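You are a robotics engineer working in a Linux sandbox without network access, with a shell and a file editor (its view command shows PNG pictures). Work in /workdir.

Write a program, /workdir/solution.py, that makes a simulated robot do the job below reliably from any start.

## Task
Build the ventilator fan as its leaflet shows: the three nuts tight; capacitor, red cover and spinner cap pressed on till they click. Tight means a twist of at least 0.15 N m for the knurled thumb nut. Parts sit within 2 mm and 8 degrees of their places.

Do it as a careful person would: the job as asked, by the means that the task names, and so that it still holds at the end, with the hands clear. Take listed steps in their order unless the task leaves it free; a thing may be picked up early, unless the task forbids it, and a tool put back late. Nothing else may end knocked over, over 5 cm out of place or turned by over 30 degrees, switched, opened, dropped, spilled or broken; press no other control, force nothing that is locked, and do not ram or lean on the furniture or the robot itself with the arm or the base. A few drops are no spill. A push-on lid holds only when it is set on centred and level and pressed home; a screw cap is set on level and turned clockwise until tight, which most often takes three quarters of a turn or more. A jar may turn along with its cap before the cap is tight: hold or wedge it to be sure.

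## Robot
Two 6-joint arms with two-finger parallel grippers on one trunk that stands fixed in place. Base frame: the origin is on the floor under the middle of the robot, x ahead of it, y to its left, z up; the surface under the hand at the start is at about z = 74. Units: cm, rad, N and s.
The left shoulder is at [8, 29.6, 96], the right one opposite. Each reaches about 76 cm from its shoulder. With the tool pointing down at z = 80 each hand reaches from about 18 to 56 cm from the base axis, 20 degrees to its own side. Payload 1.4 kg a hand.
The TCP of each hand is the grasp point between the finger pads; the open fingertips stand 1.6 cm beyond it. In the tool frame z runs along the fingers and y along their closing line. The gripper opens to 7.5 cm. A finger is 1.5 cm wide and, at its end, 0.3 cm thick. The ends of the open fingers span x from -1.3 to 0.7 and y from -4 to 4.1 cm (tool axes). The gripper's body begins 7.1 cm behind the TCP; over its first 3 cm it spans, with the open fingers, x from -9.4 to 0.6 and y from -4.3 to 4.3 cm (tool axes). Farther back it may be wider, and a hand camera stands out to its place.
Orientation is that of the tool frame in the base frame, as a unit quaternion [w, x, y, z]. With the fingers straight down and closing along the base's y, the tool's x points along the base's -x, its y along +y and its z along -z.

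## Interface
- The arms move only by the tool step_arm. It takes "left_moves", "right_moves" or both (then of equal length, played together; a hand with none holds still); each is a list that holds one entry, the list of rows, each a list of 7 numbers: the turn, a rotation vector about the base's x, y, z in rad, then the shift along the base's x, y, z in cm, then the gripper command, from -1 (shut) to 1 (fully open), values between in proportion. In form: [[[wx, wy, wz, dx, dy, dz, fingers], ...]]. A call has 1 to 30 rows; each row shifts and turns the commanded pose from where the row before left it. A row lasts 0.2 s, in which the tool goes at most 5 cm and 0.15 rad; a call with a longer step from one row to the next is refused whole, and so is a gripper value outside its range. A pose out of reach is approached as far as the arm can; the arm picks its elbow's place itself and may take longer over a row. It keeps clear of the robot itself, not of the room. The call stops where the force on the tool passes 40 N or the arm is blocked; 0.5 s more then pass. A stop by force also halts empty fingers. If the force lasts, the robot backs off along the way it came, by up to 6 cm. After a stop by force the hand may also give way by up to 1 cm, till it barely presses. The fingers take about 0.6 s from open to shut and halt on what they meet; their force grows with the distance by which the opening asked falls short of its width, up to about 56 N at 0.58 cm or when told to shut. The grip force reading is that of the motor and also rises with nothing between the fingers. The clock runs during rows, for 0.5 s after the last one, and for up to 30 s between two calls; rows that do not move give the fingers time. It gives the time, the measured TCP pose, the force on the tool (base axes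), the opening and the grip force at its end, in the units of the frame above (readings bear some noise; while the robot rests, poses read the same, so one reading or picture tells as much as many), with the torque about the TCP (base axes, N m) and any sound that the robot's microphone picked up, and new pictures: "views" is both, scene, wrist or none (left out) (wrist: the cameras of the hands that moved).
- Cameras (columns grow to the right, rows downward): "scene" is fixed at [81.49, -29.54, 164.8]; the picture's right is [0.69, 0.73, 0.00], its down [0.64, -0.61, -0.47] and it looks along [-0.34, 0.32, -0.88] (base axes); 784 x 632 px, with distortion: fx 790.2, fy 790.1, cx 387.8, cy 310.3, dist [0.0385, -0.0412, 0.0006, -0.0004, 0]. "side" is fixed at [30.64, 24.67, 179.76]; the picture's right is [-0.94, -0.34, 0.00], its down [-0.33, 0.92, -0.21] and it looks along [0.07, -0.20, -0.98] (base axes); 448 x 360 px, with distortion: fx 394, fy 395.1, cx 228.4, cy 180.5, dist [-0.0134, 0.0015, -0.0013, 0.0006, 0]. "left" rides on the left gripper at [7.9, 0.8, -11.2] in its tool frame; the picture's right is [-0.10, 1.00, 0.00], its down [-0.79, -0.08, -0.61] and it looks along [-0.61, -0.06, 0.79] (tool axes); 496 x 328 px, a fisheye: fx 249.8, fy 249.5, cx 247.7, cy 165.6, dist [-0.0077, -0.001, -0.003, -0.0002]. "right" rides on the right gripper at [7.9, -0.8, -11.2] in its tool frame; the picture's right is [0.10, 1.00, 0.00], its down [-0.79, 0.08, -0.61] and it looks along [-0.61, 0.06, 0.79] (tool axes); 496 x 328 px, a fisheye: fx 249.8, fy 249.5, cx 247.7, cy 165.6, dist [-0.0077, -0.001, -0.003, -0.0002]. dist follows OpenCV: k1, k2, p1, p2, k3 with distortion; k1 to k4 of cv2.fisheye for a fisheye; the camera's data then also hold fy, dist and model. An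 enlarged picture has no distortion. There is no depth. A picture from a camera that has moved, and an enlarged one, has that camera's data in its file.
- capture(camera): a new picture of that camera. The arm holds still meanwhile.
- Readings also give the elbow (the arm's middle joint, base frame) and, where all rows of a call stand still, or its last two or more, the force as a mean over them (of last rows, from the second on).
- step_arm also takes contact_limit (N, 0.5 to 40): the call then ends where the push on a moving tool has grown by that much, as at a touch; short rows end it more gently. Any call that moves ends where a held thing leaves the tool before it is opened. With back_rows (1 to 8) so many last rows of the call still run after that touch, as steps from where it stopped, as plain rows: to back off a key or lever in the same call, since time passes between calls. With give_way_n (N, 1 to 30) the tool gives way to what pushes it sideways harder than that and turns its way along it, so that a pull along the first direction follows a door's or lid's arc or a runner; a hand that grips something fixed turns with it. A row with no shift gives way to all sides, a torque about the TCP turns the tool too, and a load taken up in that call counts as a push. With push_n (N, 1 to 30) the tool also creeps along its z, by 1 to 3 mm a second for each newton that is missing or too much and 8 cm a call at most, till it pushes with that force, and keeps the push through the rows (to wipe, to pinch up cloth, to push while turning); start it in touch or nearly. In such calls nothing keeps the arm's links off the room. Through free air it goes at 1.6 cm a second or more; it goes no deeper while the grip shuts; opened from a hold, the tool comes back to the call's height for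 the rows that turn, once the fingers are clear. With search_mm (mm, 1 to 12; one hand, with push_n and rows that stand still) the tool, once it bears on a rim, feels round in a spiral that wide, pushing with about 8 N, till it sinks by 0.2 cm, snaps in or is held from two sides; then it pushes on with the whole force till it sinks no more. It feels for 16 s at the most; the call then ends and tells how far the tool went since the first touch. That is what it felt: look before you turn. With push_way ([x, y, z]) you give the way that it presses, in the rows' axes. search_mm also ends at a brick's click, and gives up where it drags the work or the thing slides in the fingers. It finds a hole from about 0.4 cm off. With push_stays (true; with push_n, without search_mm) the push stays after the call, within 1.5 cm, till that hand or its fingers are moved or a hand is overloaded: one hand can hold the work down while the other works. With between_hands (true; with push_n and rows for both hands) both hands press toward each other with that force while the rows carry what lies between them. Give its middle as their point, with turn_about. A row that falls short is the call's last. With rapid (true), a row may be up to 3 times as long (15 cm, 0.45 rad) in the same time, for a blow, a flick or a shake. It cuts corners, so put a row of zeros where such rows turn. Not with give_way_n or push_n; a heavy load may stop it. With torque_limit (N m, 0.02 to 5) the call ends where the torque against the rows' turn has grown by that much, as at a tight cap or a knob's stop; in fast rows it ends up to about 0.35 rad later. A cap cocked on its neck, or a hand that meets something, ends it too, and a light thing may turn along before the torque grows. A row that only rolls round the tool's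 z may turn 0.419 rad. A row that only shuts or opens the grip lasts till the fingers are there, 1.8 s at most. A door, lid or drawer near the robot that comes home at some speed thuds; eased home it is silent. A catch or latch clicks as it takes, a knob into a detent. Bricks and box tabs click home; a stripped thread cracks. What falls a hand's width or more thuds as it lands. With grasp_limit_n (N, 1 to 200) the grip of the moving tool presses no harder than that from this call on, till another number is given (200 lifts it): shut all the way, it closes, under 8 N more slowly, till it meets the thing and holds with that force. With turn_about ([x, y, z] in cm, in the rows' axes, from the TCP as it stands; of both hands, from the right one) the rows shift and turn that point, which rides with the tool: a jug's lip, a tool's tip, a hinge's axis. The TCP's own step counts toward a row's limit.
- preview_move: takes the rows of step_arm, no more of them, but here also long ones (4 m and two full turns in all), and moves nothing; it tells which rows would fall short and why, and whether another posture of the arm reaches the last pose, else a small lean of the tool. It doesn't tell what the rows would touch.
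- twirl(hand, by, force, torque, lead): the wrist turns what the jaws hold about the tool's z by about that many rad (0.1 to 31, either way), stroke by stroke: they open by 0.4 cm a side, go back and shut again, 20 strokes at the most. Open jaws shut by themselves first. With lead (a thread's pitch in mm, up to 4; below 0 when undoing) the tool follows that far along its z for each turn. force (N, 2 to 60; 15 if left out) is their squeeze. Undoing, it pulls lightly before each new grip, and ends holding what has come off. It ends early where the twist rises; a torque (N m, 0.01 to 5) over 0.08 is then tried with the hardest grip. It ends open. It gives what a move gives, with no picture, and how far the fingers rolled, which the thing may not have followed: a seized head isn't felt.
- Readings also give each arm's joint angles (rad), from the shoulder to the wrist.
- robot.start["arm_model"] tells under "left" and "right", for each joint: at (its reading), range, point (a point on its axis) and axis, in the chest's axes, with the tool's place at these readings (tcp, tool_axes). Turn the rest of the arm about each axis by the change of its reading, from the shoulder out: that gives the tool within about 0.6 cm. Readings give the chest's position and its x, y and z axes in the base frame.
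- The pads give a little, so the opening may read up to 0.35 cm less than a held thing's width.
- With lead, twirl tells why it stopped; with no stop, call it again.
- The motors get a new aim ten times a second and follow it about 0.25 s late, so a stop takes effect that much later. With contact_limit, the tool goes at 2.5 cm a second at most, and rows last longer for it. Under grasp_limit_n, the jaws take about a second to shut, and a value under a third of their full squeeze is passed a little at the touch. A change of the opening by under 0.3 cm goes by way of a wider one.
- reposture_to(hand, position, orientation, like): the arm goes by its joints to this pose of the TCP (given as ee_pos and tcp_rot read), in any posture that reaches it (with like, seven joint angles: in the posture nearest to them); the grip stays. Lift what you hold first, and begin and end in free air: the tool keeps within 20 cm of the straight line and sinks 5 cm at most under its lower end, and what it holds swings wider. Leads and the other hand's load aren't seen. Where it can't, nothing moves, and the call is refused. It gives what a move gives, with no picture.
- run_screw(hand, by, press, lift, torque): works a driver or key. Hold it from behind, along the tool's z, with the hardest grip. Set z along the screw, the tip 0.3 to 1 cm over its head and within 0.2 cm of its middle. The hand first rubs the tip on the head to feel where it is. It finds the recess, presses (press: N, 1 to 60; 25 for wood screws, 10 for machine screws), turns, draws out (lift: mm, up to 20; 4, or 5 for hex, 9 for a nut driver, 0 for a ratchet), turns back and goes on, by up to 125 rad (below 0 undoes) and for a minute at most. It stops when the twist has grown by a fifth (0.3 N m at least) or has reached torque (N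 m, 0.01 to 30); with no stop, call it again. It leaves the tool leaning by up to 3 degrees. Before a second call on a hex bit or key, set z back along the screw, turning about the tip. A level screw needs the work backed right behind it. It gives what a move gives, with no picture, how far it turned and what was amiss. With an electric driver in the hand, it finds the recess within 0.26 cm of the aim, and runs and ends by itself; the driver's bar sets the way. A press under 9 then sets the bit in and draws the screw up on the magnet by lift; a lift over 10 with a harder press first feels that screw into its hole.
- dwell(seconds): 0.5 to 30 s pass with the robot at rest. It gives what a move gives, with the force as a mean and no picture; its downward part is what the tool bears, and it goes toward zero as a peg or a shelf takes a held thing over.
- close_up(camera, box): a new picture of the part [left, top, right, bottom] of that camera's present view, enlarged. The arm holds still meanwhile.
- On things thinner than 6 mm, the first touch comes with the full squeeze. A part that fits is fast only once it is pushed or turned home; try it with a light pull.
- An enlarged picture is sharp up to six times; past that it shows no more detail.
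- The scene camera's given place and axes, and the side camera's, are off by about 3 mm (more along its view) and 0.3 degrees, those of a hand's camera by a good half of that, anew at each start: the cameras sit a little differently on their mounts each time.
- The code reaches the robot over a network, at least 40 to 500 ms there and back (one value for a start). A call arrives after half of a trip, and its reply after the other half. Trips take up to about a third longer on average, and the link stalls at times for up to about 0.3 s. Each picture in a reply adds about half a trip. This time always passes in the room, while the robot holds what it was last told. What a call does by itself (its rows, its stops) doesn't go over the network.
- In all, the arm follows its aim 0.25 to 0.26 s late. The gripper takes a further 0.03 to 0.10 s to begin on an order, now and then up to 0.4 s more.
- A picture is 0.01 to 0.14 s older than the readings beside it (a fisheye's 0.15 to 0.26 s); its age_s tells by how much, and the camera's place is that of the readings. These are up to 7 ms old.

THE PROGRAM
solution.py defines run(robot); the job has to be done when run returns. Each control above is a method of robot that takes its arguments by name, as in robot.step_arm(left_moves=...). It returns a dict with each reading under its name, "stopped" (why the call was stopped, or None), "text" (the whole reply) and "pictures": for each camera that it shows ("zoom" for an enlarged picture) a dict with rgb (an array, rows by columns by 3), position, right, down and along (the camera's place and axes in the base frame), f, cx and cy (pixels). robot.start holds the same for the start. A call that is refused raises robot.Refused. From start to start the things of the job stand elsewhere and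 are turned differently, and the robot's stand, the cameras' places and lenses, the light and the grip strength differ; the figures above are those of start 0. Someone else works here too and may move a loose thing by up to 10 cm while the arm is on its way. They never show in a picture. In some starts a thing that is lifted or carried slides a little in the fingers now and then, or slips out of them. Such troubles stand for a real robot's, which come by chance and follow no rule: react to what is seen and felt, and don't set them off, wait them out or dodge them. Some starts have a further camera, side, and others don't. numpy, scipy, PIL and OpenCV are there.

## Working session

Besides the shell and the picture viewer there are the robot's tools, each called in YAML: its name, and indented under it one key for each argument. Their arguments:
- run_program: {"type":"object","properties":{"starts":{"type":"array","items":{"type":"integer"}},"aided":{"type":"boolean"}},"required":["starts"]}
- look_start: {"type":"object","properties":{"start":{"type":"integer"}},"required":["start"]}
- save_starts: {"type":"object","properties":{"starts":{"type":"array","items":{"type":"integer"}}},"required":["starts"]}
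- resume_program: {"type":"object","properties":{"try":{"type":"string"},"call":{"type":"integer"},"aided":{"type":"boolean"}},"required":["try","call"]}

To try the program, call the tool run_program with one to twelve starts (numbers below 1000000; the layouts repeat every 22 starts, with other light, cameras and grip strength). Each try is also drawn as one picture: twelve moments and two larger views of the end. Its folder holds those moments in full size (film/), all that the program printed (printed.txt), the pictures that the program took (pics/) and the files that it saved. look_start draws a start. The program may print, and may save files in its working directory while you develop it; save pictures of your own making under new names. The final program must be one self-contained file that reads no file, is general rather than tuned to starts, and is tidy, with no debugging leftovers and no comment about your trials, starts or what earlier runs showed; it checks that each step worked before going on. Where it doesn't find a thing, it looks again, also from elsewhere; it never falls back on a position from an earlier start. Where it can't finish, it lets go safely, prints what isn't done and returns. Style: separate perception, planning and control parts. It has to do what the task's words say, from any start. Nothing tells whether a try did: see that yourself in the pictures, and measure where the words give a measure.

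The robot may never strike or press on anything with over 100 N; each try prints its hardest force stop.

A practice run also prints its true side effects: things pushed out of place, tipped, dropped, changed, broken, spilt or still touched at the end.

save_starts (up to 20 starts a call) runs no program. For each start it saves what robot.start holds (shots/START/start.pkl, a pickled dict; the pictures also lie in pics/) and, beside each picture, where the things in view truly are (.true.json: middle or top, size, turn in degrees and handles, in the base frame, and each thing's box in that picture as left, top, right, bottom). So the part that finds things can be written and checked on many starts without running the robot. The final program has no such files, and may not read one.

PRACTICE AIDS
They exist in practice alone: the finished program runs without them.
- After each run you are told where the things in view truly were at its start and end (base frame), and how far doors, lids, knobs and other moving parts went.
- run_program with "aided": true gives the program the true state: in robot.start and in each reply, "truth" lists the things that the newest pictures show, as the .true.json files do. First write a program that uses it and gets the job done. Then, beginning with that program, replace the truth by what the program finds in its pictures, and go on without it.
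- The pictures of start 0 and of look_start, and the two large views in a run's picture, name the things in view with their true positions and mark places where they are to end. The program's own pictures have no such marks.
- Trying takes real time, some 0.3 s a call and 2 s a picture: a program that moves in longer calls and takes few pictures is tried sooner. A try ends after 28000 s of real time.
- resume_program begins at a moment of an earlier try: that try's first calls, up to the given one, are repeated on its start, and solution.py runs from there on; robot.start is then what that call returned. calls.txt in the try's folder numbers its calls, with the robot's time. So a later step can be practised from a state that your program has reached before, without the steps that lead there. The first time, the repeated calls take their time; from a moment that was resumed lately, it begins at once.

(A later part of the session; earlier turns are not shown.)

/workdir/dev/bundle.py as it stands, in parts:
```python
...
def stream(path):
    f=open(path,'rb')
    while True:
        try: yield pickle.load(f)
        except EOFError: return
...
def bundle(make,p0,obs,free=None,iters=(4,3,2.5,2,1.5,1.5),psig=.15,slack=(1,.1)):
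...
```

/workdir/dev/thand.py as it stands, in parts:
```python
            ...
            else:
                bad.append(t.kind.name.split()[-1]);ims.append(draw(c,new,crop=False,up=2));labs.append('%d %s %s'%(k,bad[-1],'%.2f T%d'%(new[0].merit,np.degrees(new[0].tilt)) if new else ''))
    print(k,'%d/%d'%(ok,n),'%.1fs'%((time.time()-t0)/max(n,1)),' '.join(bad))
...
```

```bash
cd /workdir && cat dev/trace.py dev/exp.py dev/tr.sh dev/mock.py dev/lib.py dev/calls.py dev/data.py; ls runs | tail -20
```

```text
# dev only: tracing and recording
import pickle,time,os,json
np.set_printoptions(precision=2,suppress=True,linewidth=220,legacy='1.25')
_log=open('trace.txt','w');_depth=[0];_link=[None];_fits=open('fits.pkl','wb');_n=[0]
def say(*a):
    t=_link[0].readings['t'] if _link[0] else 0
    print('%d %.0f'%(_n[0],t),' '*_depth[0]+' '.join(str(x) for x in a),file=_log,flush=True)
def _fmt(x):
    if isinstance(x,Thing): return '%s%s'%(x.kind.name.split()[-1],np.round(x.at[:3,3],1))+(' T%d'%np.degrees(x.tilt) if x.tilt>.1 else '')
    if isinstance(x,Arm): return x.side[0].upper()
    if isinstance(x,np.ndarray): return str(x[:3,3] if x.shape==(4,4) else x) if x.size<=16 else '..'
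    if type(x).__name__=='Step': return 'step:'+x.kind.name
    if isinstance(x,(float,np.floating)): return '%.2f'%x
    if isinstance(x,tuple): return ' '.join(map(_fmt,x))
    if isinstance(x,(int,str,bool,np.bool_)) or x is None: return str(x)
    return ''
def traced(owner,name,enter=True):
    f=getattr(owner,name)
    def g(self,*a,**k):
        if enter: say(name,*map(_fmt,a))
        _depth[0]+=1
        try: r=f(self,*a,**k)
        except Setback as e:
            if not getattr(e,'said',0): say('SETBACK',e);e.said=1
            raise
        finally: _depth[0]-=1
        if not enter: say(name,*map(_fmt,a),'->',_fmt(r))
        return r
    setattr(owner,name,g)
_call=Link.call;_rec=open('replies.pkl','wb')
def _recorded(self,control,**k):
    _link[0]=self;r=_call(self,control,**k);_n[0]+=1
    pickle.dump((control,k,{**r,'pictures':{c:{a:b for a,b in p.items() if a!='rgb'} for c,p in r.get('pictures',{}).items()}}),_rec);_rec.flush()
    extra=[l[:300] for l in r['text'].split('\n') if not l.startswith(('t:','left','right','chest','stops so far','stopped'))] if control not in('close_up','capture') else []
    if extra or r.get('stopped'): say('!!',control,r.get('stopped'),*extra)
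    return r
Link.call=_recorded
_search=search_pose
def search_pose(view,body,spread,others=(),*a,**k):
    views=[view];f=_search(view,body,spread,others,*a,**k);d=offset_between(body.at,f.at)
    name=[v.name for v in globals().values() if isinstance(v,Kind) and v.solids is body.solids]
    say('fit',*name,'s%.2f sh%.2f'%(f.score,f.share),'d',d[:3],np.round(np.degrees(d[3:]),1),'chi%.0f'%(d@np.linalg.solve(spread,d)))
    def nm(o):
        if isinstance(o,Thing): return o.kind.name
        for kk in _ALL:
            if o.solids is kk.solids: return kk.name
        try: return round(20*o.solids[1].corners[:,1].min())
        except Exception: return None
    pickle.dump(dict(n=_n[0],name=name,cam=views[0].at,f=views[0].f,c=views[0].centre,prior=body.at,spread=spread,at=f.at,score=f.score,others=[(nm(o),o.at) for o in others]),_fits);_fits.flush()
    return f
_fmt0=_fmt
def _fmt(x):
    if isinstance(x,Errand): return '%s %s %s cost %.1f'%(type(x).__name__,_fmt0(x.arm),_fmt0(x.thing),x.cost)+(' tilt%d w%.1f o%.1f'%(np.degrees(angle_between(x.grip.tool[:3,2],-EZ)),x.grip.width,x.grip.opening) if x.grip else '')
    if isinstance(x,list): return '['+','.join(map(_fmt,x))+']'
    if isinstance(x,Kind): return x.name
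    return _fmt0(x)
for _m in 'calibrate take put_down let_go survey recover reconsider sweep hover fit site_frame find_frame'.split(): traced(Job,_m)
for _m in 'set_in pass_gate press_home screw_on'.split(): traced(Fitter,_m)
for _m in 'lower misfit press_in reach_nut secure'.split(): traced(Fitter,_m,False)
traced(Job,'search',False);traced(Arm,'push');traced(Arm,'wiggle')
def _wrap(owner,name,after):
    f=getattr(owner,name)
    def g(self,*a,**k):
        n=_n[0];r=f(self,*a,**k)
        try: after(self,n,r,*a)
        except Exception as e: say('trace error',name,repr(e)[:100])
        return r
    setattr(owner,name,g)
_wrap(Arm,'close_in',lambda s,n,r,goal,*a:say('close_in',_n[0]-n,offset_between(s.tool,goal)[:3],'%.1f'%np.degrees(norm(offset_between(s.tool,goal)[3:]))))
_wrap(Fitter,'lower',lambda s,n,r,*a:say('  h %.2f'%s.height,'F',s.arm.reading('ft_force')))
_wrap(Arm,'push',lambda s,n,r,*a:say('  z %.2f'%s.tool[2,3],'F',s.reading('ft_force')))
_wrap(Fitter,'turn_nut',lambda s,n,r,*a:say('turn',*map(_fmt,a),r,'turns %.2f w%.2f'%(s.turns,s.arm.opening),'T',s.arm.reading('wrist_torque'),'F',s.arm.reading('ft_force'),'e',(s.tool_at(s.nut_height)-s.arm.tool)[:3,3],'frame',s.room.frame.at[:2,3],'%.1f'%np.degrees(yaw_of(s.room.frame.at))))
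_wrap(Job,'survey',lambda s,n,r:say('room',*[_fmt(t)+'?'*int(t.doubtful) for t in s.room.things if t.error>.5],'missing',_fmt(s.room.missing())))
_wrap(Job,'take',lambda s,n,r,e:say('held w%.2f'%e.arm.opening,offset_between(e.grip.hold,e.arm.hold)))
_wrap(Job,'fit',lambda s,n,r,step:(say('DONE',step.kind.name,'cpu %.0f'%time.process_time()),checkpoint(s,'s%d'%s.steps.index(step))))
def _plain(v): return v.name if isinstance(v,Kind) else None
def checkpoint(job,tag):
    class P(pickle.Pickler):
        def persistent_id(self,o):
            if o is job.link.robot: return ('robot',)
            if isinstance(o,type) and globals().get(o.__name__) is o: return ('class',o.__name__)
            if isinstance(o,Kind): return ('kind',o.name)
            if isinstance(o,Setback): return ('none',)
            for k in _ALL:
                if o is k.solids: return ('solids',k.name)
    try:
        keep=job.link.readings;job.link.readings={k:v for k,v in keep.items() if k!='pictures'}
        with open('state_%s_%d.pkl'%(tag,_n[0]),'wb') as f: P(f).dump(job.__dict__)
    except Exception as e: say('no checkpoint',repr(e)[:100])
    job.link.readings=keep
_ALL=[v for v in list(globals().values()) if isinstance(v,Kind)]
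def restore(path,robot):
    K={k.name:k for k in _ALL}
    class U(pickle.Unpickler):
        def persistent_load(self,p): return None if p[0]=='none' else robot if p[0]=='robot' else globals()[p[1]] if p[0]=='class' else K[p[1]] if p[0]=='kind' else K[p[1]].solids
    job=Job.__new__(Job);job.__dict__=U(open(path,'rb')).load();_link[0]=job.link
    return job

_run=run
def run(robot):
    try: _run(robot)
    except Exception:
        import traceback
        tb=traceback.format_exc();say(tb);print('CRASH',tb[-300:])
STATE='/workdir/runs/013_start132/state_s11_364.pkl'
_so=Fitter.screw_on;_done=[]
def _probe(s):
    r=_so(s)
    if r and len(_done)==2:
        s.reach_nut()
        for k in range(4):
            if k: s.regrip_nut(True)
            a=s.arm;a.set_fingers(0);y0=yaw_of(a.tool);at=s.tool_at(0);out=[]
            for j in range(1,9):
                a.glide(turned(at,-.1*j*(k+1)**.5*EZ,s.seat()[:3,3]),spin=.5,rest=2);out.append('%.0f:%.2f'%(np.degrees(wrap(y0-yaw_of(a.tool))),a.reading('wrist_torque')[2]))
            say('probe',*out,'w',a.opening,a.reading('grasp_force'),'frame %.1f'%np.degrees(yaw_of(s.room.frame.at)))
        s.regrip_nut(True);say('frame %.1f'%np.degrees(yaw_of(s.room.frame.at)));s.bench.withdraw(s.arm,s.arm.tool,s.thing)
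    _done.append(1);return r
Fitter.screw_on=_probe
def _run(robot):
    job=restore(STATE,robot);_n[0]=int(STATE[:-4].split('_')[-1])
    for step in job.steps:
        if not step.done and not job.attempt(job.fit,step,tries=3): break
    job.attempt(job.park,*job.arms);print([s.kind.name for s in job.steps if not s.done])
#!/bin/bash
# tr.sh run from to
awk -v a=$2 -v b=$3 '$1+0>=a && $1+0<=b && /^[0-9]/' /workdir/runs/$1/trace.txt | grep -vE "fit frame|find_frame False|recover $|  hover " | sed -E 's/^([0-9]+) [0-9]+ +/\1 /; s/ +/ /g; s/\[ /[/g' | cut -c1-${4:-150}
exec(open('/workdir/dev/lib.py').read())
import traceback
if os.environ.get("TRACE"): exec(open("/workdir/dev/trace.py").read())
KN={k.name:k for k in KIT+[LEAFLET]}
class Mock:
    class Refused(Exception): pass
    def __init__(s,k):
        s.start=pickle.load(open(f'/workdir/shots/{k}/start.pkl','rb'));s.t=0;s.calls=0;s.pics=0;s.worst=[]
        s.L={h:Linkage(h,s.start['chest position']) for h in SIDES};s.q={h:np.delete(s.start[h+'_joint angles'],2) for h in SIDES};s.cmd={h:s.L[h].tool(s.q[h]) for h in SIDES};s.w={h:7.5 for h in SIDES};s.job=None;s.want=0;s.stop=False;s.ctx=''
    def step_arm(s,**k):
        h='left' if 'left_moves' in k else 'right';rows=k[h+'_moves'][0];assert 1<=len(rows)<=30;m=3 if k.get('rapid') else 1;arm=[a for a in s.job.arms if a.side==h][0]
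        stopped=None
        if 'torque_limit' in k and s.fitter.turns>6.1: rows=rows[:2];stopped='torque'
        for r in rows:
            r=np.array(r);assert norm(r[:3])<=.15*m+1e-9 and norm(r[3:6])<=5*m,(r,s.ctx)
            s.cmd[h]=nudged(s.cmd[h],np.r_[r[3:6],r[:3]]);q=s.L[h].joints(s.cmd[h])
            if q is None or limit_margin(q)<-.01: s.worst.append('LIMIT %s %s'%(s.ctx,q))
            if q is not None: s.q[h]=q
            s.w[h]=(r[6]+1)/2*7.5 if r[6]>-1 else s.want-.1
            if s.travelling:
                c=min(hand_clearance(s.job.room,arm.calibration.tool(s.q[h]),min(s.w[h],7.5),s.job.room.without(arm.load)))
                if c<0: s.worst.append('HIT %s %.1f'%(s.ctx,c))
        s.t+=len(rows)*.2+.8;s.calls+=1
        return {'t':s.t,'stopped':stopped,'text':'heard: snap' if k.get('push_n',0)>10 else '',h+'_joint angles':np.insert(s.q[h],2,0),h+'_gripper_width':s.w[h],h+'_ee_pos':s.cmd[h][:3,3],h+'_mean force':np.zeros(3),h+'_wrist_torque':np.zeros(3)}
    travelling=False
def layout(k):
    k=int(k)
    if os.path.exists(f'/workdir/dev/found{k}.pkl'): T=[Thing(KN[n],at) for n,at in pickle.load(open(f'/workdir/dev/found{k}.pkl','rb'))]
    return T
def simulate(k,verbose):
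    R=Mock(k);job=Job(R);R.job=job;log=[];t0=time.process_time()
    def pic(n=1): R.pics+=n;R.t+=.6*n
    def look_at(arm,thing,least=0,again=False): pic();thing.error=.25;thing.rival=None;return True
    def survey():
        job.park(*job.arms);pic(10)
        if not job.room.things: job.room.things=layout(k);job.room.left=job.room.of_kind(BOARD)[0].middle[1]+25.5
    job.look_at=look_at;job.survey=survey;job.look_at_load=lambda arm:(job.in_view(arm),pic());job.sight=lambda arm,t,s:(pic(),Fit(t.at,.5,1,s))[1];job.sweep=lambda k:None
    job.reconsider=lambda t:setattr(t,'doubtful',False)
    take=job.take
    def take2(e):
        R.ctx=e.thing.kind.name;aim=job.aim_at
        def aim2(e): r=aim(e);R.want=e.grip.width;return r
        job.aim_at=aim2
        try: take(e)
        finally: job.aim_at=aim
        log.append('%s%s%s'%({'Fitting':'','Errand':'UP:','Relaying':'RELAY:','Siting':'SITE:'}[type(e).__name__],e.thing.kind.name.split()[-1][:3],e.arm.side[0].upper())+('%d'%np.degrees(angle_between(e.grip.tool[:3,2],-EZ)) if e.grip.tool[2,2]>-.99 else '')+('(%.1f)'%e.cost if e.cost>3.5 else '')+(str(e.site[:2,3].round(0)) if isinstance(e,Siting) else ''))
    job.take=take2
    trav=job.travel
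    def trav2(arm,tool):
        R.travelling=True
        try: trav(arm,tool)
        finally: R.travelling=False
    job.travel=trav2
    so=Fitter.screw_on
    def so2(f):
        R.fitter=f;c=R.calls;r=so(f);log.append('[%d]'%(R.calls-c));return r
    Fitter.screw_on=so2
    have=[t.kind for t in layout(k)];skip=[]
    for st in job.steps:
        if st.kind in have: have.remove(st.kind)
        else: skip.append(st)
    job.steps=[s for s in job.steps if s not in skip]
    if any(s.kind is ROTOR for s in skip): job.steps=[s for s in job.steps if not s.on_shaft]
    undone=job.build();Fitter.screw_on=so
    print(k,'t%d calls %d pics %d cpu %d'%(R.t,R.calls,R.pics,time.process_time()-t0),'UNDONE %s'%undone[:1] if undone else '',' '.join(log),list(dict.fromkeys(w[:40] for w in R.worst))[:4] or '',flush=True)
if __name__=='__main__':
    for k in sys.argv[1:]:
        try: simulate(int(k),0)
        except Exception: print(k,traceback.format_exc()[-900:])
import glob,sys
sys.path.insert(0,'/workdir/dev')
for _f in sorted(glob.glob('/workdir/src/*.py')): exec(compile(open(_f).read(),_f,'exec'))
from data import *
import json,time,os
np.set_printoptions(precision=2,suppress=True,linewidth=170,legacy='1.25')
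KINDS={'frame':FRAME,'tube':TUBE,'bearing':BEARING,'stator':STATOR,'rotor':ROTOR,'spacer':SPACER,'shield':SHIELD,'collar':COLLAR,'propeller':PROPELLER,'carrier':FUSE,'nut':NUT}
def true_things(tr):
    return [Thing(KINDS[t['name'].split()[-1]],upright(*t['centre'][:2],t['foot_top_z'][0],np.radians(t['yaw']))) for t in tr if t['name'].split()[-1] in KINDS]
def shot(st): return json.load(open(f'/workdir/shots/{st%22}/pics/000_scene.true.json'))['things']
def draw(view,bodies,others=(),crop=True,up=2):
    im=cv2.resize(view.rgb,None,fx=up,fy=up,interpolation=cv2.INTER_CUBIC) if up!=1 else view.rgb.copy();allp=[]
    for b in bodies:
        e=Edges(view,b,others);_,px,_=e.in_picture(b.at);allp.append(px)
        for p,w in zip(px,e.weights): cv2.circle(im,tuple(np.round(((p+.5)*up-.5)*16).astype(int).tolist()),12,(0,255,0) if w>.6 else (255,0,255),-1,cv2.LINE_AA,4)
    px=np.vstack(allp) if allp else []
    if crop and len(px):
        c=(px.min(0)+px.max(0))/2*up;h=((px.max(0)-px.min(0)).max()/2+15)*up
        im=cv2.getRectSubPix(im,(int(2*h),int(2*h)),tuple(c))
    return im
RUNS={**{k:'005_start%d'%k for k in (0,2,3,4,10,17)},**{k:'011_start%d'%k for k in (1,6,7,11,14,15,18,19)}}
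def mosaic(k):
    L=load(RUNS[k]);return stitched([e for e in L if e['tag']=='full'][0]['pic'],[e['pic'] for e in L if e['tag']=='tile'])
def crop(view,point,half):
    c=view.project(point);h=int(half*view.scale(point));lo=np.clip(np.round(c).astype(int)-h,0,view.size-8);hi=np.clip(lo+2*h,0,view.size)
    return View(dict(rgb=np.ascontiguousarray(view.rgb[lo[1]:hi[1],lo[0]:hi[0]]),f=view.f,cx=view.centre[0]-lo[0],cy=view.centre[1]-lo[1]),view.at)
import pickle
def mos(k): return View({**pickle.load(open('/workdir/dev/mos%d.pkl'%k,'rb')),'rgb':cv2.imread('/workdir/dev/mos%d.png'%k)[...,::-1].copy()})
def pic(path):
    j=json.load(open(path+'.json'));j=j.get('camera',j) if isinstance(j.get('camera'),dict) else j
    return {**j,'rgb':cv2.imread(path+'.png')[...,::-1].copy()}
def survey_mosaic(run,which=0):
    fs=sorted(glob.glob('/workdir/runs/%s/pics/*_scene.png'%run))[1:];n=int(os.path.basename(fs[which])[:3])
    return stitched(pic(fs[which][:-4]),[pic('/workdir/runs/%s/pics/%03d_zoom'%(run,n+i)) for i in range(1,10)])
def save_mos(k,m):
    cv2.imwrite('/workdir/dev/mos%d.png'%k,m['rgb'][...,::-1]);pickle.dump({a:b for a,b in m.items() if a!='rgb'},open('/workdir/dev/mos%d.pkl'%k,'wb'))
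import sys;exec(open('/workdir/dev/bundle.py').read())
run,h,a,b=sys.argv[1],sys.argv[2],int(sys.argv[3]),int(sys.argv[4])
R=list(stream(f'/workdir/runs/{run}/replies.pkl'))
for n in range(a,b+1):
    c,k,r=R[n-1]
    if h+'_ee_pos' not in r: print(n,c);continue
    m=np.array(k[h+'_moves'][0]) if h+'_moves' in k else np.zeros((0,7))
    print(n,c[:5],len(m),m[:,3:6].sum(0),np.degrees(m[:,:3].sum(0)).round(1),{a:b for a,b in k.items() if 'moves' not in a and a!='push_way'} or '',r['t'],r[h+'_ee_pos'],r[h+'_ft_force'],r[h+'_wrist_torque'][2],r[h+'_gripper_width'],r['stopped'] or '')
import pickle,cv2,numpy as np
def load(run):
    L=pickle.load(open(f'/workdir/runs/{run}/log.pkl','rb'))
    for e in L:
        e['pic']['rgb']=cv2.imdecode(e['pic'].pop('png'),1)[...,::-1].copy()
    return L
def sheet(ims,name,cols=3,size=None,labels=None):
    ims=[np.ascontiguousarray(i) for i in ims]
    if size: ims=[cv2.resize(i,(size,int(size*i.shape[0]/i.shape[1])),interpolation=cv2.INTER_AREA if size<i.shape[1] else cv2.INTER_CUBIC) for i in ims]
    H=max(i.shape[0] for i in ims);W=max(i.shape[1] for i in ims)
    rows=(len(ims)+cols-1)//cols;out=np.zeros((H*rows,W*cols,3),np.uint8)
    for k,i in enumerate(ims):
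        if i.ndim==2: i=np.dstack([i]*3)
        i=i.copy()
        if labels: cv2.putText(i,str(labels[k]),(4,16),0,.5,(255,255,0),1,cv2.LINE_AA)
        out[k//cols*H:k//cols*H+i.shape[0],k%cols*W:k%cols*W+i.shape[1]]=i
    cv2.imwrite('/workdir/v/'+name+'.jpg',out[...,::-1],[1,92])
012_start118
012_start119
012_start121
012_start122
012_start123
012_start125
012_start128
013_start132
013_start136
013_start137
013_start138
013_start139
013_start140
013_start141
013_start142
013_start143
013_start144
013_start145
013_start148
014_start132
```

```bash
cd /workdir && dev/tr.sh 013_start141 60 170 170; ls runs/013_start141 | head -40
```

```text
61 close_in 2 [0.13 0.12 0.04] 0.3
62 let_go R
65 fit nut s0.41 sh1.00 d [-0.24 -0.16 0.05] [-0.1 0.1 -0. ] chi1
65 take Siting R frame[48.6 -7.2 74. ] cost 0.5 tilt0 w6.7 o7.5
70 close_in 3 [0. 0.14 0.25] 0.2
73 held w6.68 [0.16 -0.05 -0.42 -0. -0. 0. ]
73 put_down R [33. -8. 74.]
77 close_in 2 [0.19 -0.06 -0.01] 0.6
78 let_go R
81 fit step:capacitor
81 take Errand L capacitor[66.2 25.5 74. ] cost 1.0 tilt29 w2.5 o4.1
84 fit board s0.43 sh0.57 d [-0.14 -0.25 -0.23] [0.2 0.1 0.8] chi4
85 fit capacitor s0.38 sh1.00 d [-0.07 -0.26 -0.01] [-0. 0. 0.] chi0
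85 fit capacitor s0.23 sh1.00 d [-1.45 0.82 -0.02] [-0. -0. -0.] chi8
85 fit capacitor s0.48 sh1.00 d [-0.1 -0.26 -0.17] [-0.1 -0. 0. ] chi2
89 close_in 3 [-0.05 0.08 -0.14] 0.2
93 fit capacitor s0.40 sh0.83 d [0.28 0.1 0.07] [-0.2 -2.2 -0. ] chi3
93 held w2.38 [-0.08 -0.11 0.1 0. 0.04 0. ]
93 put_down L [38. 32.5 74. ]
95 fit capacitor s0.40 sh0.82 d [0.05 -0.01 -0.04] [-0.3 0.4 0. ] chi1
97 close_in 2 [-0. 0.02 0.06] 0.1
98 let_go L
101 fit capacitor s0.50 sh1.00 d [0.51 0.05 0.02] [0.2 -0.1 -0.2] chi1
101 take Fitting L capacitor[38.2 32.5 74. ] cost 0.0 tilt0 w2.5 o4.1
103 fit capacitor s0.56 sh1.00 d [-0.2 0.03 -0.08] [0.6 -0.3 0.1] chi2
107 close_in 4 [0.03 -0.01 0.03] 0.2
110 fit capacitor s0.46 sh0.79 d [0.02 0.03 -0.07] [-0.9 -0.6 -0. ] chi4
110 held w2.39 [-0.02 -0.09 0.04 0.01 0.01 0. ]
110 set_in Fitting L capacitor[37.9 32.5 75.3] cost 1.0 tilt0 w2.5 o4.1
111 pass_gate 1.30 -0.00
112 fit capacitor s0.43 sh0.78 d [0.01 -0.02 -0.07] [0.6 0.5 0. ] chi0
117 close_in 4 [-2.71 -1.65 -7.78] 4.2
118 wiggle 6
119 wiggle 9
120 lower 0.85 -> False
120 h 14.50 F [-0.9, 3.3, -1.9]
120 push 14 2.40
122 z 87.11 F [1.7, -4.2, -0.3]
122 press_in -> False
126 fit capacitor s0.43 sh0.79 d [0.02 -0.01 -0.03] [0.2 -0.1 -0. ] chi0
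130 close_in 3 [-2.54 -1.74 -6.6 ] 4.1
131 wiggle 6
132 wiggle 9
133 lower 0.85 -> False
133 h 14.42 F [-2.6, 5.3, -2.2]
133 push 14 2.40
135 z 87.35 F [1.3, -2.1, -0.8]
135 press_in -> False
139 fit capacitor s0.43 sh0.78 d [0.01 -0. -0.01] [0.1 -0.1 -0. ] chi0
143 close_in 3 [-2.53 -1.89 -6.91] 4.2
144 wiggle 6
145 wiggle 9
146 lower 0.85 -> False
146 h 14.69 F [-2.6, 5.9, -2.9]
146 push 14 2.40
148 z 84.80 F [1.3, -1.0, 0.7]
148 press_in -> False
152 fit capacitor s0.44 sh0.78 d [0.01 0.02 0.02] [0.1 -0.1 -0. ] chi0
156 close_in 3 [-2.54 -1.61 -3.95] 3.9
157 wiggle 6
158 wiggle 9
159 lower 0.85 -> False
159 h 5.10 F [3.3, -6.2, -1.8]
159 push 14 2.40
161 z 78.64 F [0.7, -1.5, 4.5]
161 push 22 2.40
163 z 78.54 F [0.3, -0.8, 8.6]
163 push 30 2.40
165 z 78.51 F [1.6, -3.4, 10.5]
165 press_in -> True
165 let_go L
170 fit capacitor s0.16 sh0.63 d [0.1 -0.06 -1.12] [-3.7 -0.2 -0.2] chi12
170 misfit -> None
170 secure -> False
170 survey
calls.txt
film
film.png
fits.pkl
pics
printed.txt
replies.pkl
solution.py
trace.txt
```

View /workdir/start0/pics/000_scene.png

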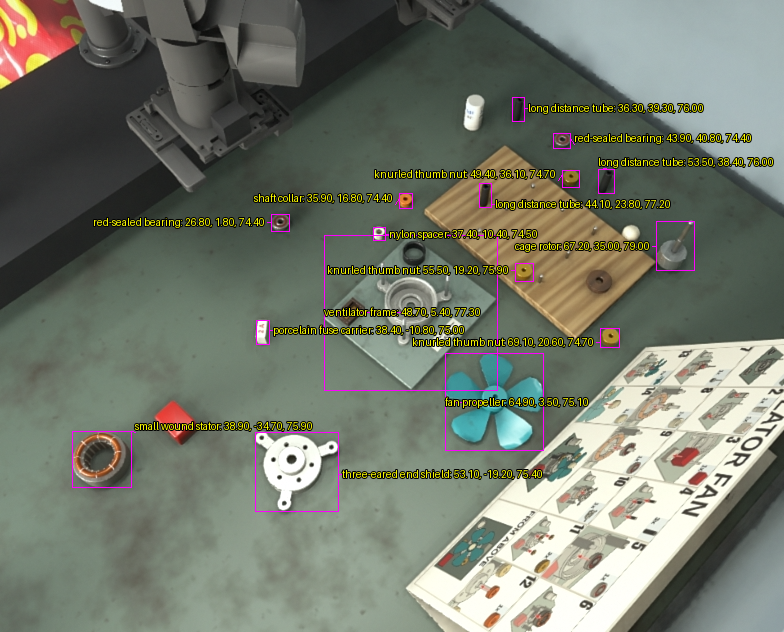

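```bash
cd /workdir && export OPENBLAS_NUM_THREADS=1; python dev/calls.py 013_start141 left 110 124; python - <<'E'
exec(open('/workdir/dev/bundle.py').read())
R=list(stream('/workdir/runs/013_start141/replies.pkl'))
for n in range(110,124):
    c,k,r=R[n-1]
    if 'left_joint angles' in r: print(n,r['left_joint angles'],r['right_joint angles'],r['left_elbow'],[l for l in r['text'].split('\n') if not l.startswith(('t:','left','right','chest'))])
E
```

```text
110 close_up
111 step_ 22 [-13.64 -44.72   3.38] [  0.9  -0.9 -75.4]  195.0 [27.5, -10.9, 88.7] [6.6, -12.6, 1.5] 0.08 2.39 
112 close_up
113 close_up
114 step_ 9 [-2.56 -1.64 -6.41] [-0.2 -0.5 -3.6]  197.0 [27.56, -10.63, 88.46] [-4.5, 6.9, -0.8] 0.11 2.39 
115 step_ 8 [-2.05 -1.44 -6.17] [-0.4 -0.5 -3. ]  197.9 [27.45, -10.73, 88.48] [-1.0, 1.0, -1.2] 0.03 2.39 
116 step_ 8 [-1.92 -1.38 -6.24] [-0.1  0.3 -0. ]  198.9 [27.45, -10.73, 88.48] [-0.4, 0.6, -0.8] 0.01 2.39 
117 step_ 8 [-1.92 -1.38 -6.24] [-0.1  0.3 -0. ]  199.8 [27.47, -10.78, 88.49] [-0.1, -0.2, 0.2] -0.01 2.39 
118 step_ 12 [-0.03  0.11  6.48] [-0. -0.  0.]  202.6 [28.44, -12.53, 93.84] [-0.9, 0.1, -1.0] -0.01 2.39 
119 step_ 14 [-0. -0.  0.] [0. 0. 0.]  203.6 [28.43, -12.53, 93.82] [-0.2, 2.9, -2.1] 0.0 2.39 
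120 step_ 14 [-0. -0.  0.] [0. 0. 0.]  204.5 [28.43, -12.53, 93.82] [-0.9, 3.3, -1.9] 0.01 2.39 
121 step_ 12 [0. 0. 0.] [0. 0. 0.] {'push_n': 14} 207.3 [27.34, -10.62, 87.48] [2.0, -2.6, 0.2] 0.04 2.39 
122 step_ 10 [0. 0. 0.] [0. 0. 0.] {'push_n': 1} 208.2 [27.38, -10.62, 87.47] [1.7, -4.2, -0.3] 0.01 2.39 
123 step_ 8 [-2.97 -2.25 -5.9 ] [-1.1 -1.  -4.1]  209.2 [27.37, -10.62, 87.48] [2.2, -4.2, 0.1] 0.03 2.39 
124 step_ 8 [-2.97 -2.25 -5.9 ] [-1.1 -1.  -4.1]  210.2 [27.37, -10.62, 87.48] [1.3, -2.9, 0.5] 0.01 2.39 
111 [1.091, 0.901, 0.0, 0.883, 1.248, 1.576, -0.033] [0.504, -0.445, 0.0, 1.89, 1.499, 1.578, 0.0] [16.27, 9.88, 112.55] []
114 [1.087, 0.904, 0.0, 0.888, 1.248, 1.576, -0.031] [0.504, -0.445, 0.0, 1.89, 1.499, 1.578, 0.0] [16.84, 9.93, 112.37] []
115 [1.091, 0.902, 0.0, 0.89, 1.248, 1.576, -0.031] [0.504, -0.445, 0.0, 1.89, 1.499, 1.578, 0.0] [16.46, 9.99, 112.31] []
116 [1.091, 0.902, 0.0, 0.89, 1.248, 1.576, -0.031] [0.504, -0.445, 0.0, 1.89, 1.499, 1.578, 0.0] [16.46, 9.99, 112.31] []
117 [1.091, 0.902, 0.0, 0.888, 1.246, 1.576, -0.031] [0.504, -0.445, 0.0, 1.89, 1.499, 1.578, 0.0] [16.42, 9.87, 112.35] []
118 [1.091, 0.956, 0.0, 0.571, 1.421, 1.574, -0.033] [0.504, -0.445, 0.0, 1.89, 1.499, 1.578, 0.0] [16.86, 9.12, 111.14] []
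119 [1.091, 0.956, 0.0, 0.571, 1.422, 1.576, -0.033] [0.504, -0.445, 0.0, 1.89, 1.499, 1.578, 0.0] [16.86, 9.12, 111.14] []
120 [1.091, 0.956, 0.0, 0.571, 1.422, 1.576, -0.033] [0.504, -0.445, 0.0, 1.89, 1.499, 1.578, 0.0] [16.86, 9.12, 111.14] []
121 [1.093, 0.909, 0.0, 0.916, 1.223, 1.576, -0.031] [0.504, -0.445, 0.0, 1.89, 1.499, 1.578, 0.0] [16.65, 9.53, 112.38] []
122 [1.091, 0.909, 0.0, 0.918, 1.222, 1.576, -0.031] [0.504, -0.445, 0.0, 1.89, 1.499, 1.578, 0.0] [16.65, 9.53, 112.38] []
123 [1.091, 0.909, 0.0, 0.918, 1.222, 1.576, -0.031] [0.504, -0.445, 0.0, 1.89, 1.499, 1.578, 0.0] [16.65, 9.53, 112.38] []
```

```bash
cd /workdir && export OPENBLAS_NUM_THREADS=1; python - <<'E'
exec(open('/workdir/dev/bundle.py').read())
R=list(stream('/workdir/runs/013_start141/replies.pkl'))
print(R[110][2]['text']);print(R[113][2]['text']); print({k:v for k,v in R[113][2].items() if k not in('text',)}.keys())
E
ls runs/013_start141/film; cat runs/013_start141/calls.txt | sed -n 108,120p | cut -c1-200
```

```text
t: 195.0
left_ee_pos: [27.5, -10.9, 88.7]
left_tcp_rot: [0.049, 0.532, 0.845, -0.025]
left_ft_force: [6.6, -12.6, 1.5]
left_wrist_torque: [0.1, 0.11, 0.08]
left_gripper_width: 2.39
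left_grasp_force: 51.3
left_joint angles: [1.091, 0.901, 0.0, 0.883, 1.248, 1.576, -0.033]
left_elbow: [16.27, 9.88, 112.55]
left hand out of reach, approached as far as the arm can: row 18 (row 18: the arm would meet the other arm; short by 2.3 cm and 0.052 rad)
right_ee_pos: [18.84, -23.03, 104.43]
right_tcp_rot: [0.096, -0.247, 0.964, 0.021]
right_ft_force: [0.5, 0.4, -0.7]
right_wrist_torque: [0.04, -0.06, 0.02]
right_gripper_width: 7.48
right_grasp_force: 0.1
right_joint angles: [0.504, -0.445, 0.0, 1.89, 1.499, 1.578, 0.0]
right_elbow: [-2.25, -34.58, 119.76]
left joints allow a turn about the tool's z of: [0.0, -2.094]
chest position: [0.0, -0.0, 96.0]
chest axes: [[1.0, 0.0, 0.0], [0.0, 1.0, 0.0], [0.0, 0.0, 1.0]]
t: 197.0
left_ee_pos: [27.56, -10.63, 88.46]
left_tcp_rot: [0.045, 0.531, 0.846, -0.024]
left_ft_force: [-4.5, 6.9, -0.8]
left_wrist_torque: [-0.06, -0.01, 0.11]
left_gripper_width: 2.39
left_grasp_force: 51.9
left_joint angles: [1.087, 0.904, 0.0, 0.888, 1.248, 1.576, -0.031]
left_elbow: [16.84, 9.93, 112.37]
left hand out of reach, approached as far as the arm can: row 1 (row 1: the arm would meet the other arm; short by 0.6 cm and 0.0 rad)
right_ee_pos: [18.84, -23.03, 104.43]
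right_tcp_rot: [0.096, -0.248, 0.964, 0.021]
right_ft_force: [-0.2, 0.5, 0.7]
right_wrist_torque: [0.05, -0.01, 0.05]
right_gripper_width: 7.48
right_grasp_force: 0.0
right_joint angles: [0.504, -0.445, 0.0, 1.89, 1.499, 1.578, 0.0]
right_elbow: [-2.25, -34.58, 119.76]
left joints allow a turn about the tool's z of: [0.0, -2.094]
chest position: [0.0, -0.0, 96.0]
chest axes: [[1.0, 0.0, 0.0], [0.0, 1.0, 0.0], [0.0, 0.0, 1.0]]
dict_keys(['stopped', 't', 'left_ee_pos', 'left_tcp_rot', 'left_ft_force', 'left_wrist_torque', 'left_gripper_width', 'left_grasp_force', 'left_joint angles', 'left_elbow', 'left hand out of reach, approached as far as the arm can', 'right_ee_pos', 'right_tcp_rot', 'right_ft_force', 'right_wrist_torque', 'right_gripper_width', 'right_grasp_force', 'right_joint angles', 'right_elbow', "left joints allow a turn about the tool's z of", 'chest position', 'chest axes', 'pictures'])
00_0s.png
01_22s.png
02_47s.png
03_73s.png
04_93s.png
05_112s.png
06_125s.png
07_150s.png
08_181s.png
09_219s.png
10_258s.png
11_287s.png
108 188.4 s step_arm
109 189.8 s step_arm
110 190.0 s close_up
111 195.0 s step_arm
112 195.2 s close_up
113 195.7 s close_up
114 197.0 s step_arm
115 197.9 s step_arm
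116 198.9 s step_arm
117 199.8 s step_arm
118 202.6 s step_arm
119 203.6 s step_arm
120 204.5 s step_arm
```

```bash
cd /workdir && export OPENBLAS_NUM_THREADS=1; python - <<'E'
exec(open('/workdir/dev/bundle.py').read())
import glob,re,collections
for run in sorted(glob.glob('/workdir/runs/01[34]_*')):
    R=list(stream(run+'/replies.pkl'));out=[];other=collections.Counter()
    for n,(c,k,r) in enumerate(R,1):
        for l in r['text'].split('\n'):
            if 'out of reach' in l: out.append('%d %s %s'%(n,l[0],re.sub(r'.*?\(','(',l)[:110]))
            elif l.startswith(('left','right')) and not l.startswith(('left_','right_')) and 'joints allow' not in l: other[l[:70]]+=1
    print(run[-8:],len(R),len(out),out[:5],dict(other))
E
```

```text
start132 449 0 [] {}
start136 526 0 [] {}
start137 539 0 [] {}
start138 391 0 [] {}
start139 610 0 [] {}
start140 482 0 [] {}
start141 181 36 ['111 l (row 18: the arm would meet the other arm; short by 2.3 cm and 0.052 rad)', '114 l (row 1: the arm would meet the other arm; short by 0.6 cm and 0.0 rad)', '115 l (row 1: the arm would meet the other arm; short by 0.9 cm and 0.0 rad)', '116 l (row 1: the arm would meet the other arm; short by 0.9 cm and 0.0 rad)', '117 l (row 1: the arm would meet the other arm; short by 0.8 cm and 0.0 rad)'] {}
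start142 544 3 ['118 r ((1 is at the shoulder); short by 0.4 cm and 0.0 rad)', '119 r ((1 is at the shoulder); short by 0.5 cm and 0.0 rad)', '120 r ((1 is at the shoulder); short by 0.7 cm and 0.0 rad)'] {}
start143 569 3 ['557 l (row 1: the arm would meet the other arm; short by 0.8 cm and 0.0 rad)', '558 l (row 1: the arm would meet the other arm; short by 0.8 cm and 0.0 rad)', '559 l (row 1: the arm would meet the other arm; short by 0.9 cm and 0.0 rad)'] {}
start144 246 1 ['112 r ((1 is at the shoulder); short by 0.6 cm and 0.0 rad)'] {}
start145 346 1 ["47 l (row 5: the arm would meet the robot's body; short by 1.9 cm and 0.017 rad)"] {}
start148 421 0 [] {}
start132 490 0 [] {}
```

```bash
cd /workdir && export OPENBLAS_NUM_THREADS=1; python - <<'E'
exec(open('/workdir/dev/bundle.py').read())
for run,ns in (('013_start142',[117,118,119,120]),('013_start143',[556,557,559]),('013_start144',[111,112]),('013_start145',[46,47,48])):
    R=list(stream('/workdir/runs/'+run+'/replies.pkl'))
    for n in ns:
        c,k,r=R[n-1]
        if 'left_ee_pos' in r: print(run[-3:],n,r['left_ee_pos'],r['left_joint angles'],r['right_ee_pos'],r['right_joint angles'],[l[50:] for l in r['text'].split('\n') if 'out of reach' in l])
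E
dev/tr.sh 013_start145 30 75 150; dev/tr.sh 013_start142 108 125;  dev/tr.sh 013_start143 548 570
```

```text
142 117 [20.41, 29.99, 104.81] [0.005, -0.45, 0.0, 1.876, 1.513, 1.576, 0.003] [34.1, -42.53, 76.81] [-0.459, 1.187, 0.0, 1.136, 1.452, 1.503, 0.021] []
142 118 [20.41, 29.99, 104.81] [0.005, -0.45, 0.0, 1.876, 1.513, 1.576, 0.003] [35.36, -43.02, 77.81] [-0.456, 1.211, 0.0, 1.03, 1.522, 1.501, 0.021] ['arm can: row 3 (row 3: joint 4 at its end (1 is at the shoulder); short by 0.4 cm and 0.0 rad)']
142 119 [20.41, 29.99, 104.81] [0.005, -0.45, 0.0, 1.876, 1.513, 1.576, 0.003] [35.28, -43.08, 78.0] [-0.459, 1.21, 0.0, 1.028, 1.529, 1.503, 0.021] ['arm can: row 1 (row 1: joint 4 at its end (1 is at the shoulder); short by 0.5 cm and 0.0 rad)']
142 120 [20.41, 29.99, 104.81] [0.005, -0.45, 0.0, 1.876, 1.513, 1.576, 0.003] [35.19, -43.09, 78.28] [-0.461, 1.201, 0.0, 1.037, 1.531, 1.501, 0.017] ['arm can: row 1 (row 1: joint 4 at its end (1 is at the shoulder); short by 0.7 cm and 0.0 rad)']
143 556 [28.32, -8.31, 81.19] [1.148, 0.897, 0.0, 1.216, 1.042, 1.623, -1.025] [18.76, -23.07, 104.82] [0.501, -0.45, 0.0, 1.876, 1.508, 1.574, 0.005] []
143 557 [28.31, -8.32, 81.18] [1.148, 0.897, 0.0, 1.216, 1.042, 1.621, -1.025] [18.76, -23.07, 104.82] [0.501, -0.45, 0.0, 1.876, 1.508, 1.574, 0.005] ['rm can: row 1 (row 1: the arm would meet the other arm; short by 0.8 cm and 0.0 rad)']
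143 559 [28.28, -8.3, 81.16] [1.147, 0.899, 0.0, 1.211, 1.047, 1.62, -1.025] [18.76, -23.07, 104.82] [0.501, -0.45, 0.0, 1.876, 1.508, 1.574, 0.005] ['rm can: row 1 (row 1: the arm would meet the other arm; short by 0.9 cm and 0.0 rad)']
144 111 [20.06, 29.98, 104.24] [-0.009, -0.466, 0.0, 1.908, 1.503, 1.56, -0.01] [44.53, -20.31, 77.99] [0.511, 1.211, 0.0, 1.002, 1.361, 2.058, -0.75] []
144 112 [20.06, 29.99, 104.24] [-0.009, -0.466, 0.0, 1.908, 1.503, 1.56, -0.01] [45.65, -17.81, 80.53] [0.545, 1.241, 0.0, 0.815, 1.489, 2.046, -0.719] ['arm can: row 5 (row 5: joint 4 at its end (1 is at the shoulder); short by 0.6 cm and 0.0 rad)']
145 46 [20.63, 30.07, 104.52] [0.0, -0.45, 0.0, 1.888, 1.496, 1.576, 0.003] [18.73, -22.93, 104.15] [0.496, -0.45, 0.0, 1.906, 1.489, 1.559, -0.014] []
145 47 [18.3, 31.32, 95.02] [-0.105, -0.606, 0.0, 2.347, 1.21, 1.581, 0.03] [18.73, -22.93, 104.15] [0.496, -0.45, 0.0, 1.906, 1.489, 1.559, -0.014] ["rm can: row 5 (row 5: the arm would meet the robot's body; short by 1.9 cm and 0.017 rad)"]
31 fit rotor s0.39 sh1.00 d [-0.04 0.2 -0.01] [0.2 0.1 -0. ] chi0
31 reconsider cap[78.2 -48.9 74. ]
33 fit spinner cap s0.09 sh1.00 d [-2.96 -0.91 -0.24] [0. 0.2 -0.7] chi19
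34 search R [78.2 -48.89 74.99] 6 [spinner cap] -> []
35 fit spinner cap s0.09 sh1.00 d [-2.97 -0.91 -0.24] [0. 0.2 -0.7] chi19
37 fit spinner cap s0.14 sh1.00 d [1.86 -1.14 0.24] [-0.1 -0.3 0.2] chi13
38 search R [78.2 -48.89 74.99] 6 [spinner cap] -> []
39 fit spinner cap s0.14 sh1.00 d [0.58 -1.14 0.11] [-0.1 -0.1 -0.1] chi4
39 reconsider capacitor[45.9 36. 75.3] T89
40 fit capacitor s0.01 sh0.94 d [0.61 2. 0.22] [0. -0. -1.7] chi10
41 search L [47.91 37.48 75.26] 6 [capacitor] -> []
42 fit capacitor s0.01 sh0.94 d [0.88 2.01 0.27] [0. -0.1 -1.6] chi11
43 fit capacitor s0.01 sh0.94 d [0.88 2.01 0.28] [0. -0.1 -1.7] chi11
44 search L [47.91 37.48 75.26] 6 [capacitor] -> []
45 fit capacitor s0.01 sh0.94 d [0.9 2. 0.28] [0. -0.1 -1.8] chi11
45 sweep [board,frame,capacitor,fuse carrier,red cover,tube,tube,tube,bearing,stator,rotor,nylon spacer,bearing,end shield,nut,nut,nut,collar,propelle
49 fit spinner cap s0.63 sh1.00 d [0.31 -0.01 -0.26] [0. 0. -0.] chi0
50 fit capacitor s0.24 sh1.00 d [0.54 0.59 0.23] [-0.6 0.7 -0.3] chi2
50 search L [48. 37. 74.] 12 [board,frame,capacitor,fuse carrier,red cover,tube,tube,tube,bearing,stator,rotor,nylon spacer,bearing,end shield,nut,nut
52 search L [48. 20. 74.] 12 [board,frame,capacitor,fuse carrier,red cover,tube,tube,tube,bearing,stator,rotor,nylon spacer,bearing,end shield,nut,nut
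54 fit capacitor s0.37 sh0.39 d [0.01 0.09 -0.01] [0. -0. -0.] chi0
54 search L [29. 37. 74.] 12 [board,frame,capacitor,fuse carrier,red cover,tube,tube,tube,bearing,stator,rotor,nylon spacer,bearing,end shield,nut,nut
54 reconsider capacitor[33.3 17. 74. ]
56 fit capacitor s0.55 sh1.00 d [0.21 0.08 -0.19] [-0. -0.4 -0. ] chi1
56 site_frame
56 take Errand R tube[38.1 1.8 74. ] cost 0.3 tilt0 w1.2 o2.8
59 fit tube s0.43 sh1.00 d [-0.02 0.2 0.06] [0.2 0.3 -0. ] chi0
63 close_in 4 [0.09 -0.03 0.02] 0.3
66 fit tube s0.40 sh0.46 d [-0.04 0.05 0.11] [-0.3 -0. 0. ] chi1
66 held w1.10 [0. -0.08 -0.13 0. -0. 0. ]
66 put_down R [35. -15.5 74. ]
68 fit tube s0.45 sh0.46 d [-0.02 0. 0.01] [0. 0.2 0. ] chi0
70 close_in 2 [0.11 -0.02 0.13] 0.3
71 let_go R
74 fit tube s0.33 sh1.00 d [-0.15 -0.11 -0.1 ] [0.1 -0. 0. ] chi1
74 take Errand R bearing[32.8 2.6 74. ] cost 0.4 tilt0 w2.4 o4.0
108 close_in 4 [0.05 0.02 0.02] 0.7
111 fit fuse carrier s0.36 sh0.49 d [-0.03 0.01 0.08] [0.5 -0.1 0.1] chi0
111 held w1.10 [-0.08 -0.05 0.03 0.01 0.01 -0.01]
111 put_down R [33.5 -42.5 73.94]
113 fit fuse carrier s0.53 sh0.49 d [-0.01 -0.01 -0.08] [-0.4 -1. 0. ] chi1
115 close_in 2 [-0.03 0.05 0.02] 0.3
116 let_go R
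121 fit fuse carrier s0.58 sh1.00 d [-0.12 0.03 0.14] [-0.3 0.2 -0.2] chi1
121 take Fitting R carrier[33.4 -42.5 73.9] cost 1.5 tilt0 w1.2 o2.8
123 fit fuse carrier s0.59 sh1.00 d [0.2 -0.08 -0.02] [-0.7 0.3 -0.3] chi2
554 turn 2.00 True False turns 6.28 w0.00 T [-0.06, -0.01, 0.04] F [0.1, 0.4, 3.0] e [1.72 -1.45 3.82] frame [32.19 -4.13] -29.9
558 survey
569 Traceback (most recent call last):
```

```bash
cd /workdir; cat runs/013_start145/printed.txt | tail; dev/tr.sh 013_start145 75 346 150 | grep -vE "^[0-9]+ (fit|close_in) " | head -70
```

```text
Setback: the bearing is not where it was.
Setback: the fingers missed the bearing.
Setback: no good grip on the bearing.
CRASH                                        ~~^^^
  File "solution.py", line 2538, in <lambda>
    nm=lambda o:o.kind.name if isinstance(o,Thing) else round(20*o.solids[1].corners[:,1].min())
                                                                 ~~~~~~~~^^^
IndexError: list index out of range

76 SETBACK the bearing is not where it was
77 site_frame
77 reconsider bearing[32.8 2.6 74. ]
81 search L [32.81 2.61 74.4 ] 6 [bearing] -> []
85 search L [32.81 2.61 74.4 ] 6 [bearing] -> []
86 take Siting R frame[49.8 -6.6 74. ] cost 0.4 tilt10 w6.7 o7.5
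96 held w6.63 [-0.23 0.25 -0.17 0.01 0. 0.01]
96 put_down R [31. 4. 74.]
104 let_go R
107 take Fitting L capacitor[33.4 17.1 74. ] cost 0.0 tilt0 w2.5 o4.1
117 held w2.36 [-0.19 0.03 -0.02 -0.01 0. -0. ]
117 set_in Fitting L capacitor[33.1 17.2 75.3] cost 1.0 tilt0 w2.5 o4.1
118 pass_gate 1.30 -0.00
126 lower 0.85 -> True
126 h 0.87 F [-0.1, -0.7, 2.0]
126 push 14 2.40
127 !! step_arm None heard: snap
128 z 78.50 F [0.3, -0.6, 6.6]
128 press_in -> True
128 let_go L
132 misfit -> -0.15 0.00
132 secure -> True
132 DONE capacitor cpu 31
132 take Errand L carrier[59.2 21.4 75.1] cost 1.4 tilt19 w1.2 o2.8
143 held w1.12 [0.02 -0.07 -0.03 -0. 0. -0. ]
143 put_down L [47. 34. 73.94]
148 let_go L
151 take Fitting L carrier[47. 34. 73.9] cost 1.4 tilt0 w1.2 o2.8
160 held w1.08 [0.02 -0.06 -0.07 -0. 0. -0. ]
160 set_in Fitting L carrier[46.7 33.9 74.9] cost 2.4 tilt0 w1.2 o2.8
161 pass_gate 0.57 -0.00
168 lower -0.00 -> True
168 h 0.18 F [-0.4, 0.3, 4.8]
168 let_go L
172 misfit -> 0.21 0.01
172 press_home 0.21 6
179 push 6 3.00
181 z 79.18 F [0.9, -0.8, 5.7]
185 misfit -> 0.21 0.01
185 secure -> True
185 DONE fuse carrier cpu 33
185 take Errand R cover[65.4 -18.6 73.8] cost 1.1 tilt34 w2.9 o4.5
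194 held w2.85 [-0.1 -0.03 0.04 -0. -0.04 0.01]
194 put_down R [44. -18.5 73.85]
199 let_go R
202 take Fitting R cover[44.2 -18.5 73.9] cost 0.4 tilt0 w2.9 o4.5
210 held w2.79 [0.09 -0.08 -0.17 0. -0.03 -0. ]
210 set_in Fitting R cover[43.6 -18.6 75.2] cost 1.4 tilt0 w2.9 o4.5
211 pass_gate 2.40 1.67
219 lower 1.67 -> True
219 h 1.39 F [0.9, -0.5, 1.7]
219 pass_gate 0.97 0.00
221 wiggle 6
222 wiggle 9
223 !! step_arm None heard: snap
223 lower 0.52 -> True
223 h 0.14 F [1.7, 1.4, -0.3]
223 press_in -> True
223 let_go R
227 misfit -> 0.13 0.05
227 secure -> True
227 DONE red cover cpu 35
227 take Fitting R tube[34.9 -15.6 74. ] cost 0.3 tilt0 w1.2 o2.8
235 held w1.10 [0. -0.08 -0.03 -0.01 0.01 -0. ]
235 set_in Fitting R tube[34.5 -15.8 75.3] cost 1.3 tilt0 w1.2 o2.8
236 pass_gate 5.30 -0.00
247 lower -0.00 -> True
247 h -0.03 F [0.6, -0.8, 1.7]
247 let_go R
251 misfit -> 0.04 0.01
```

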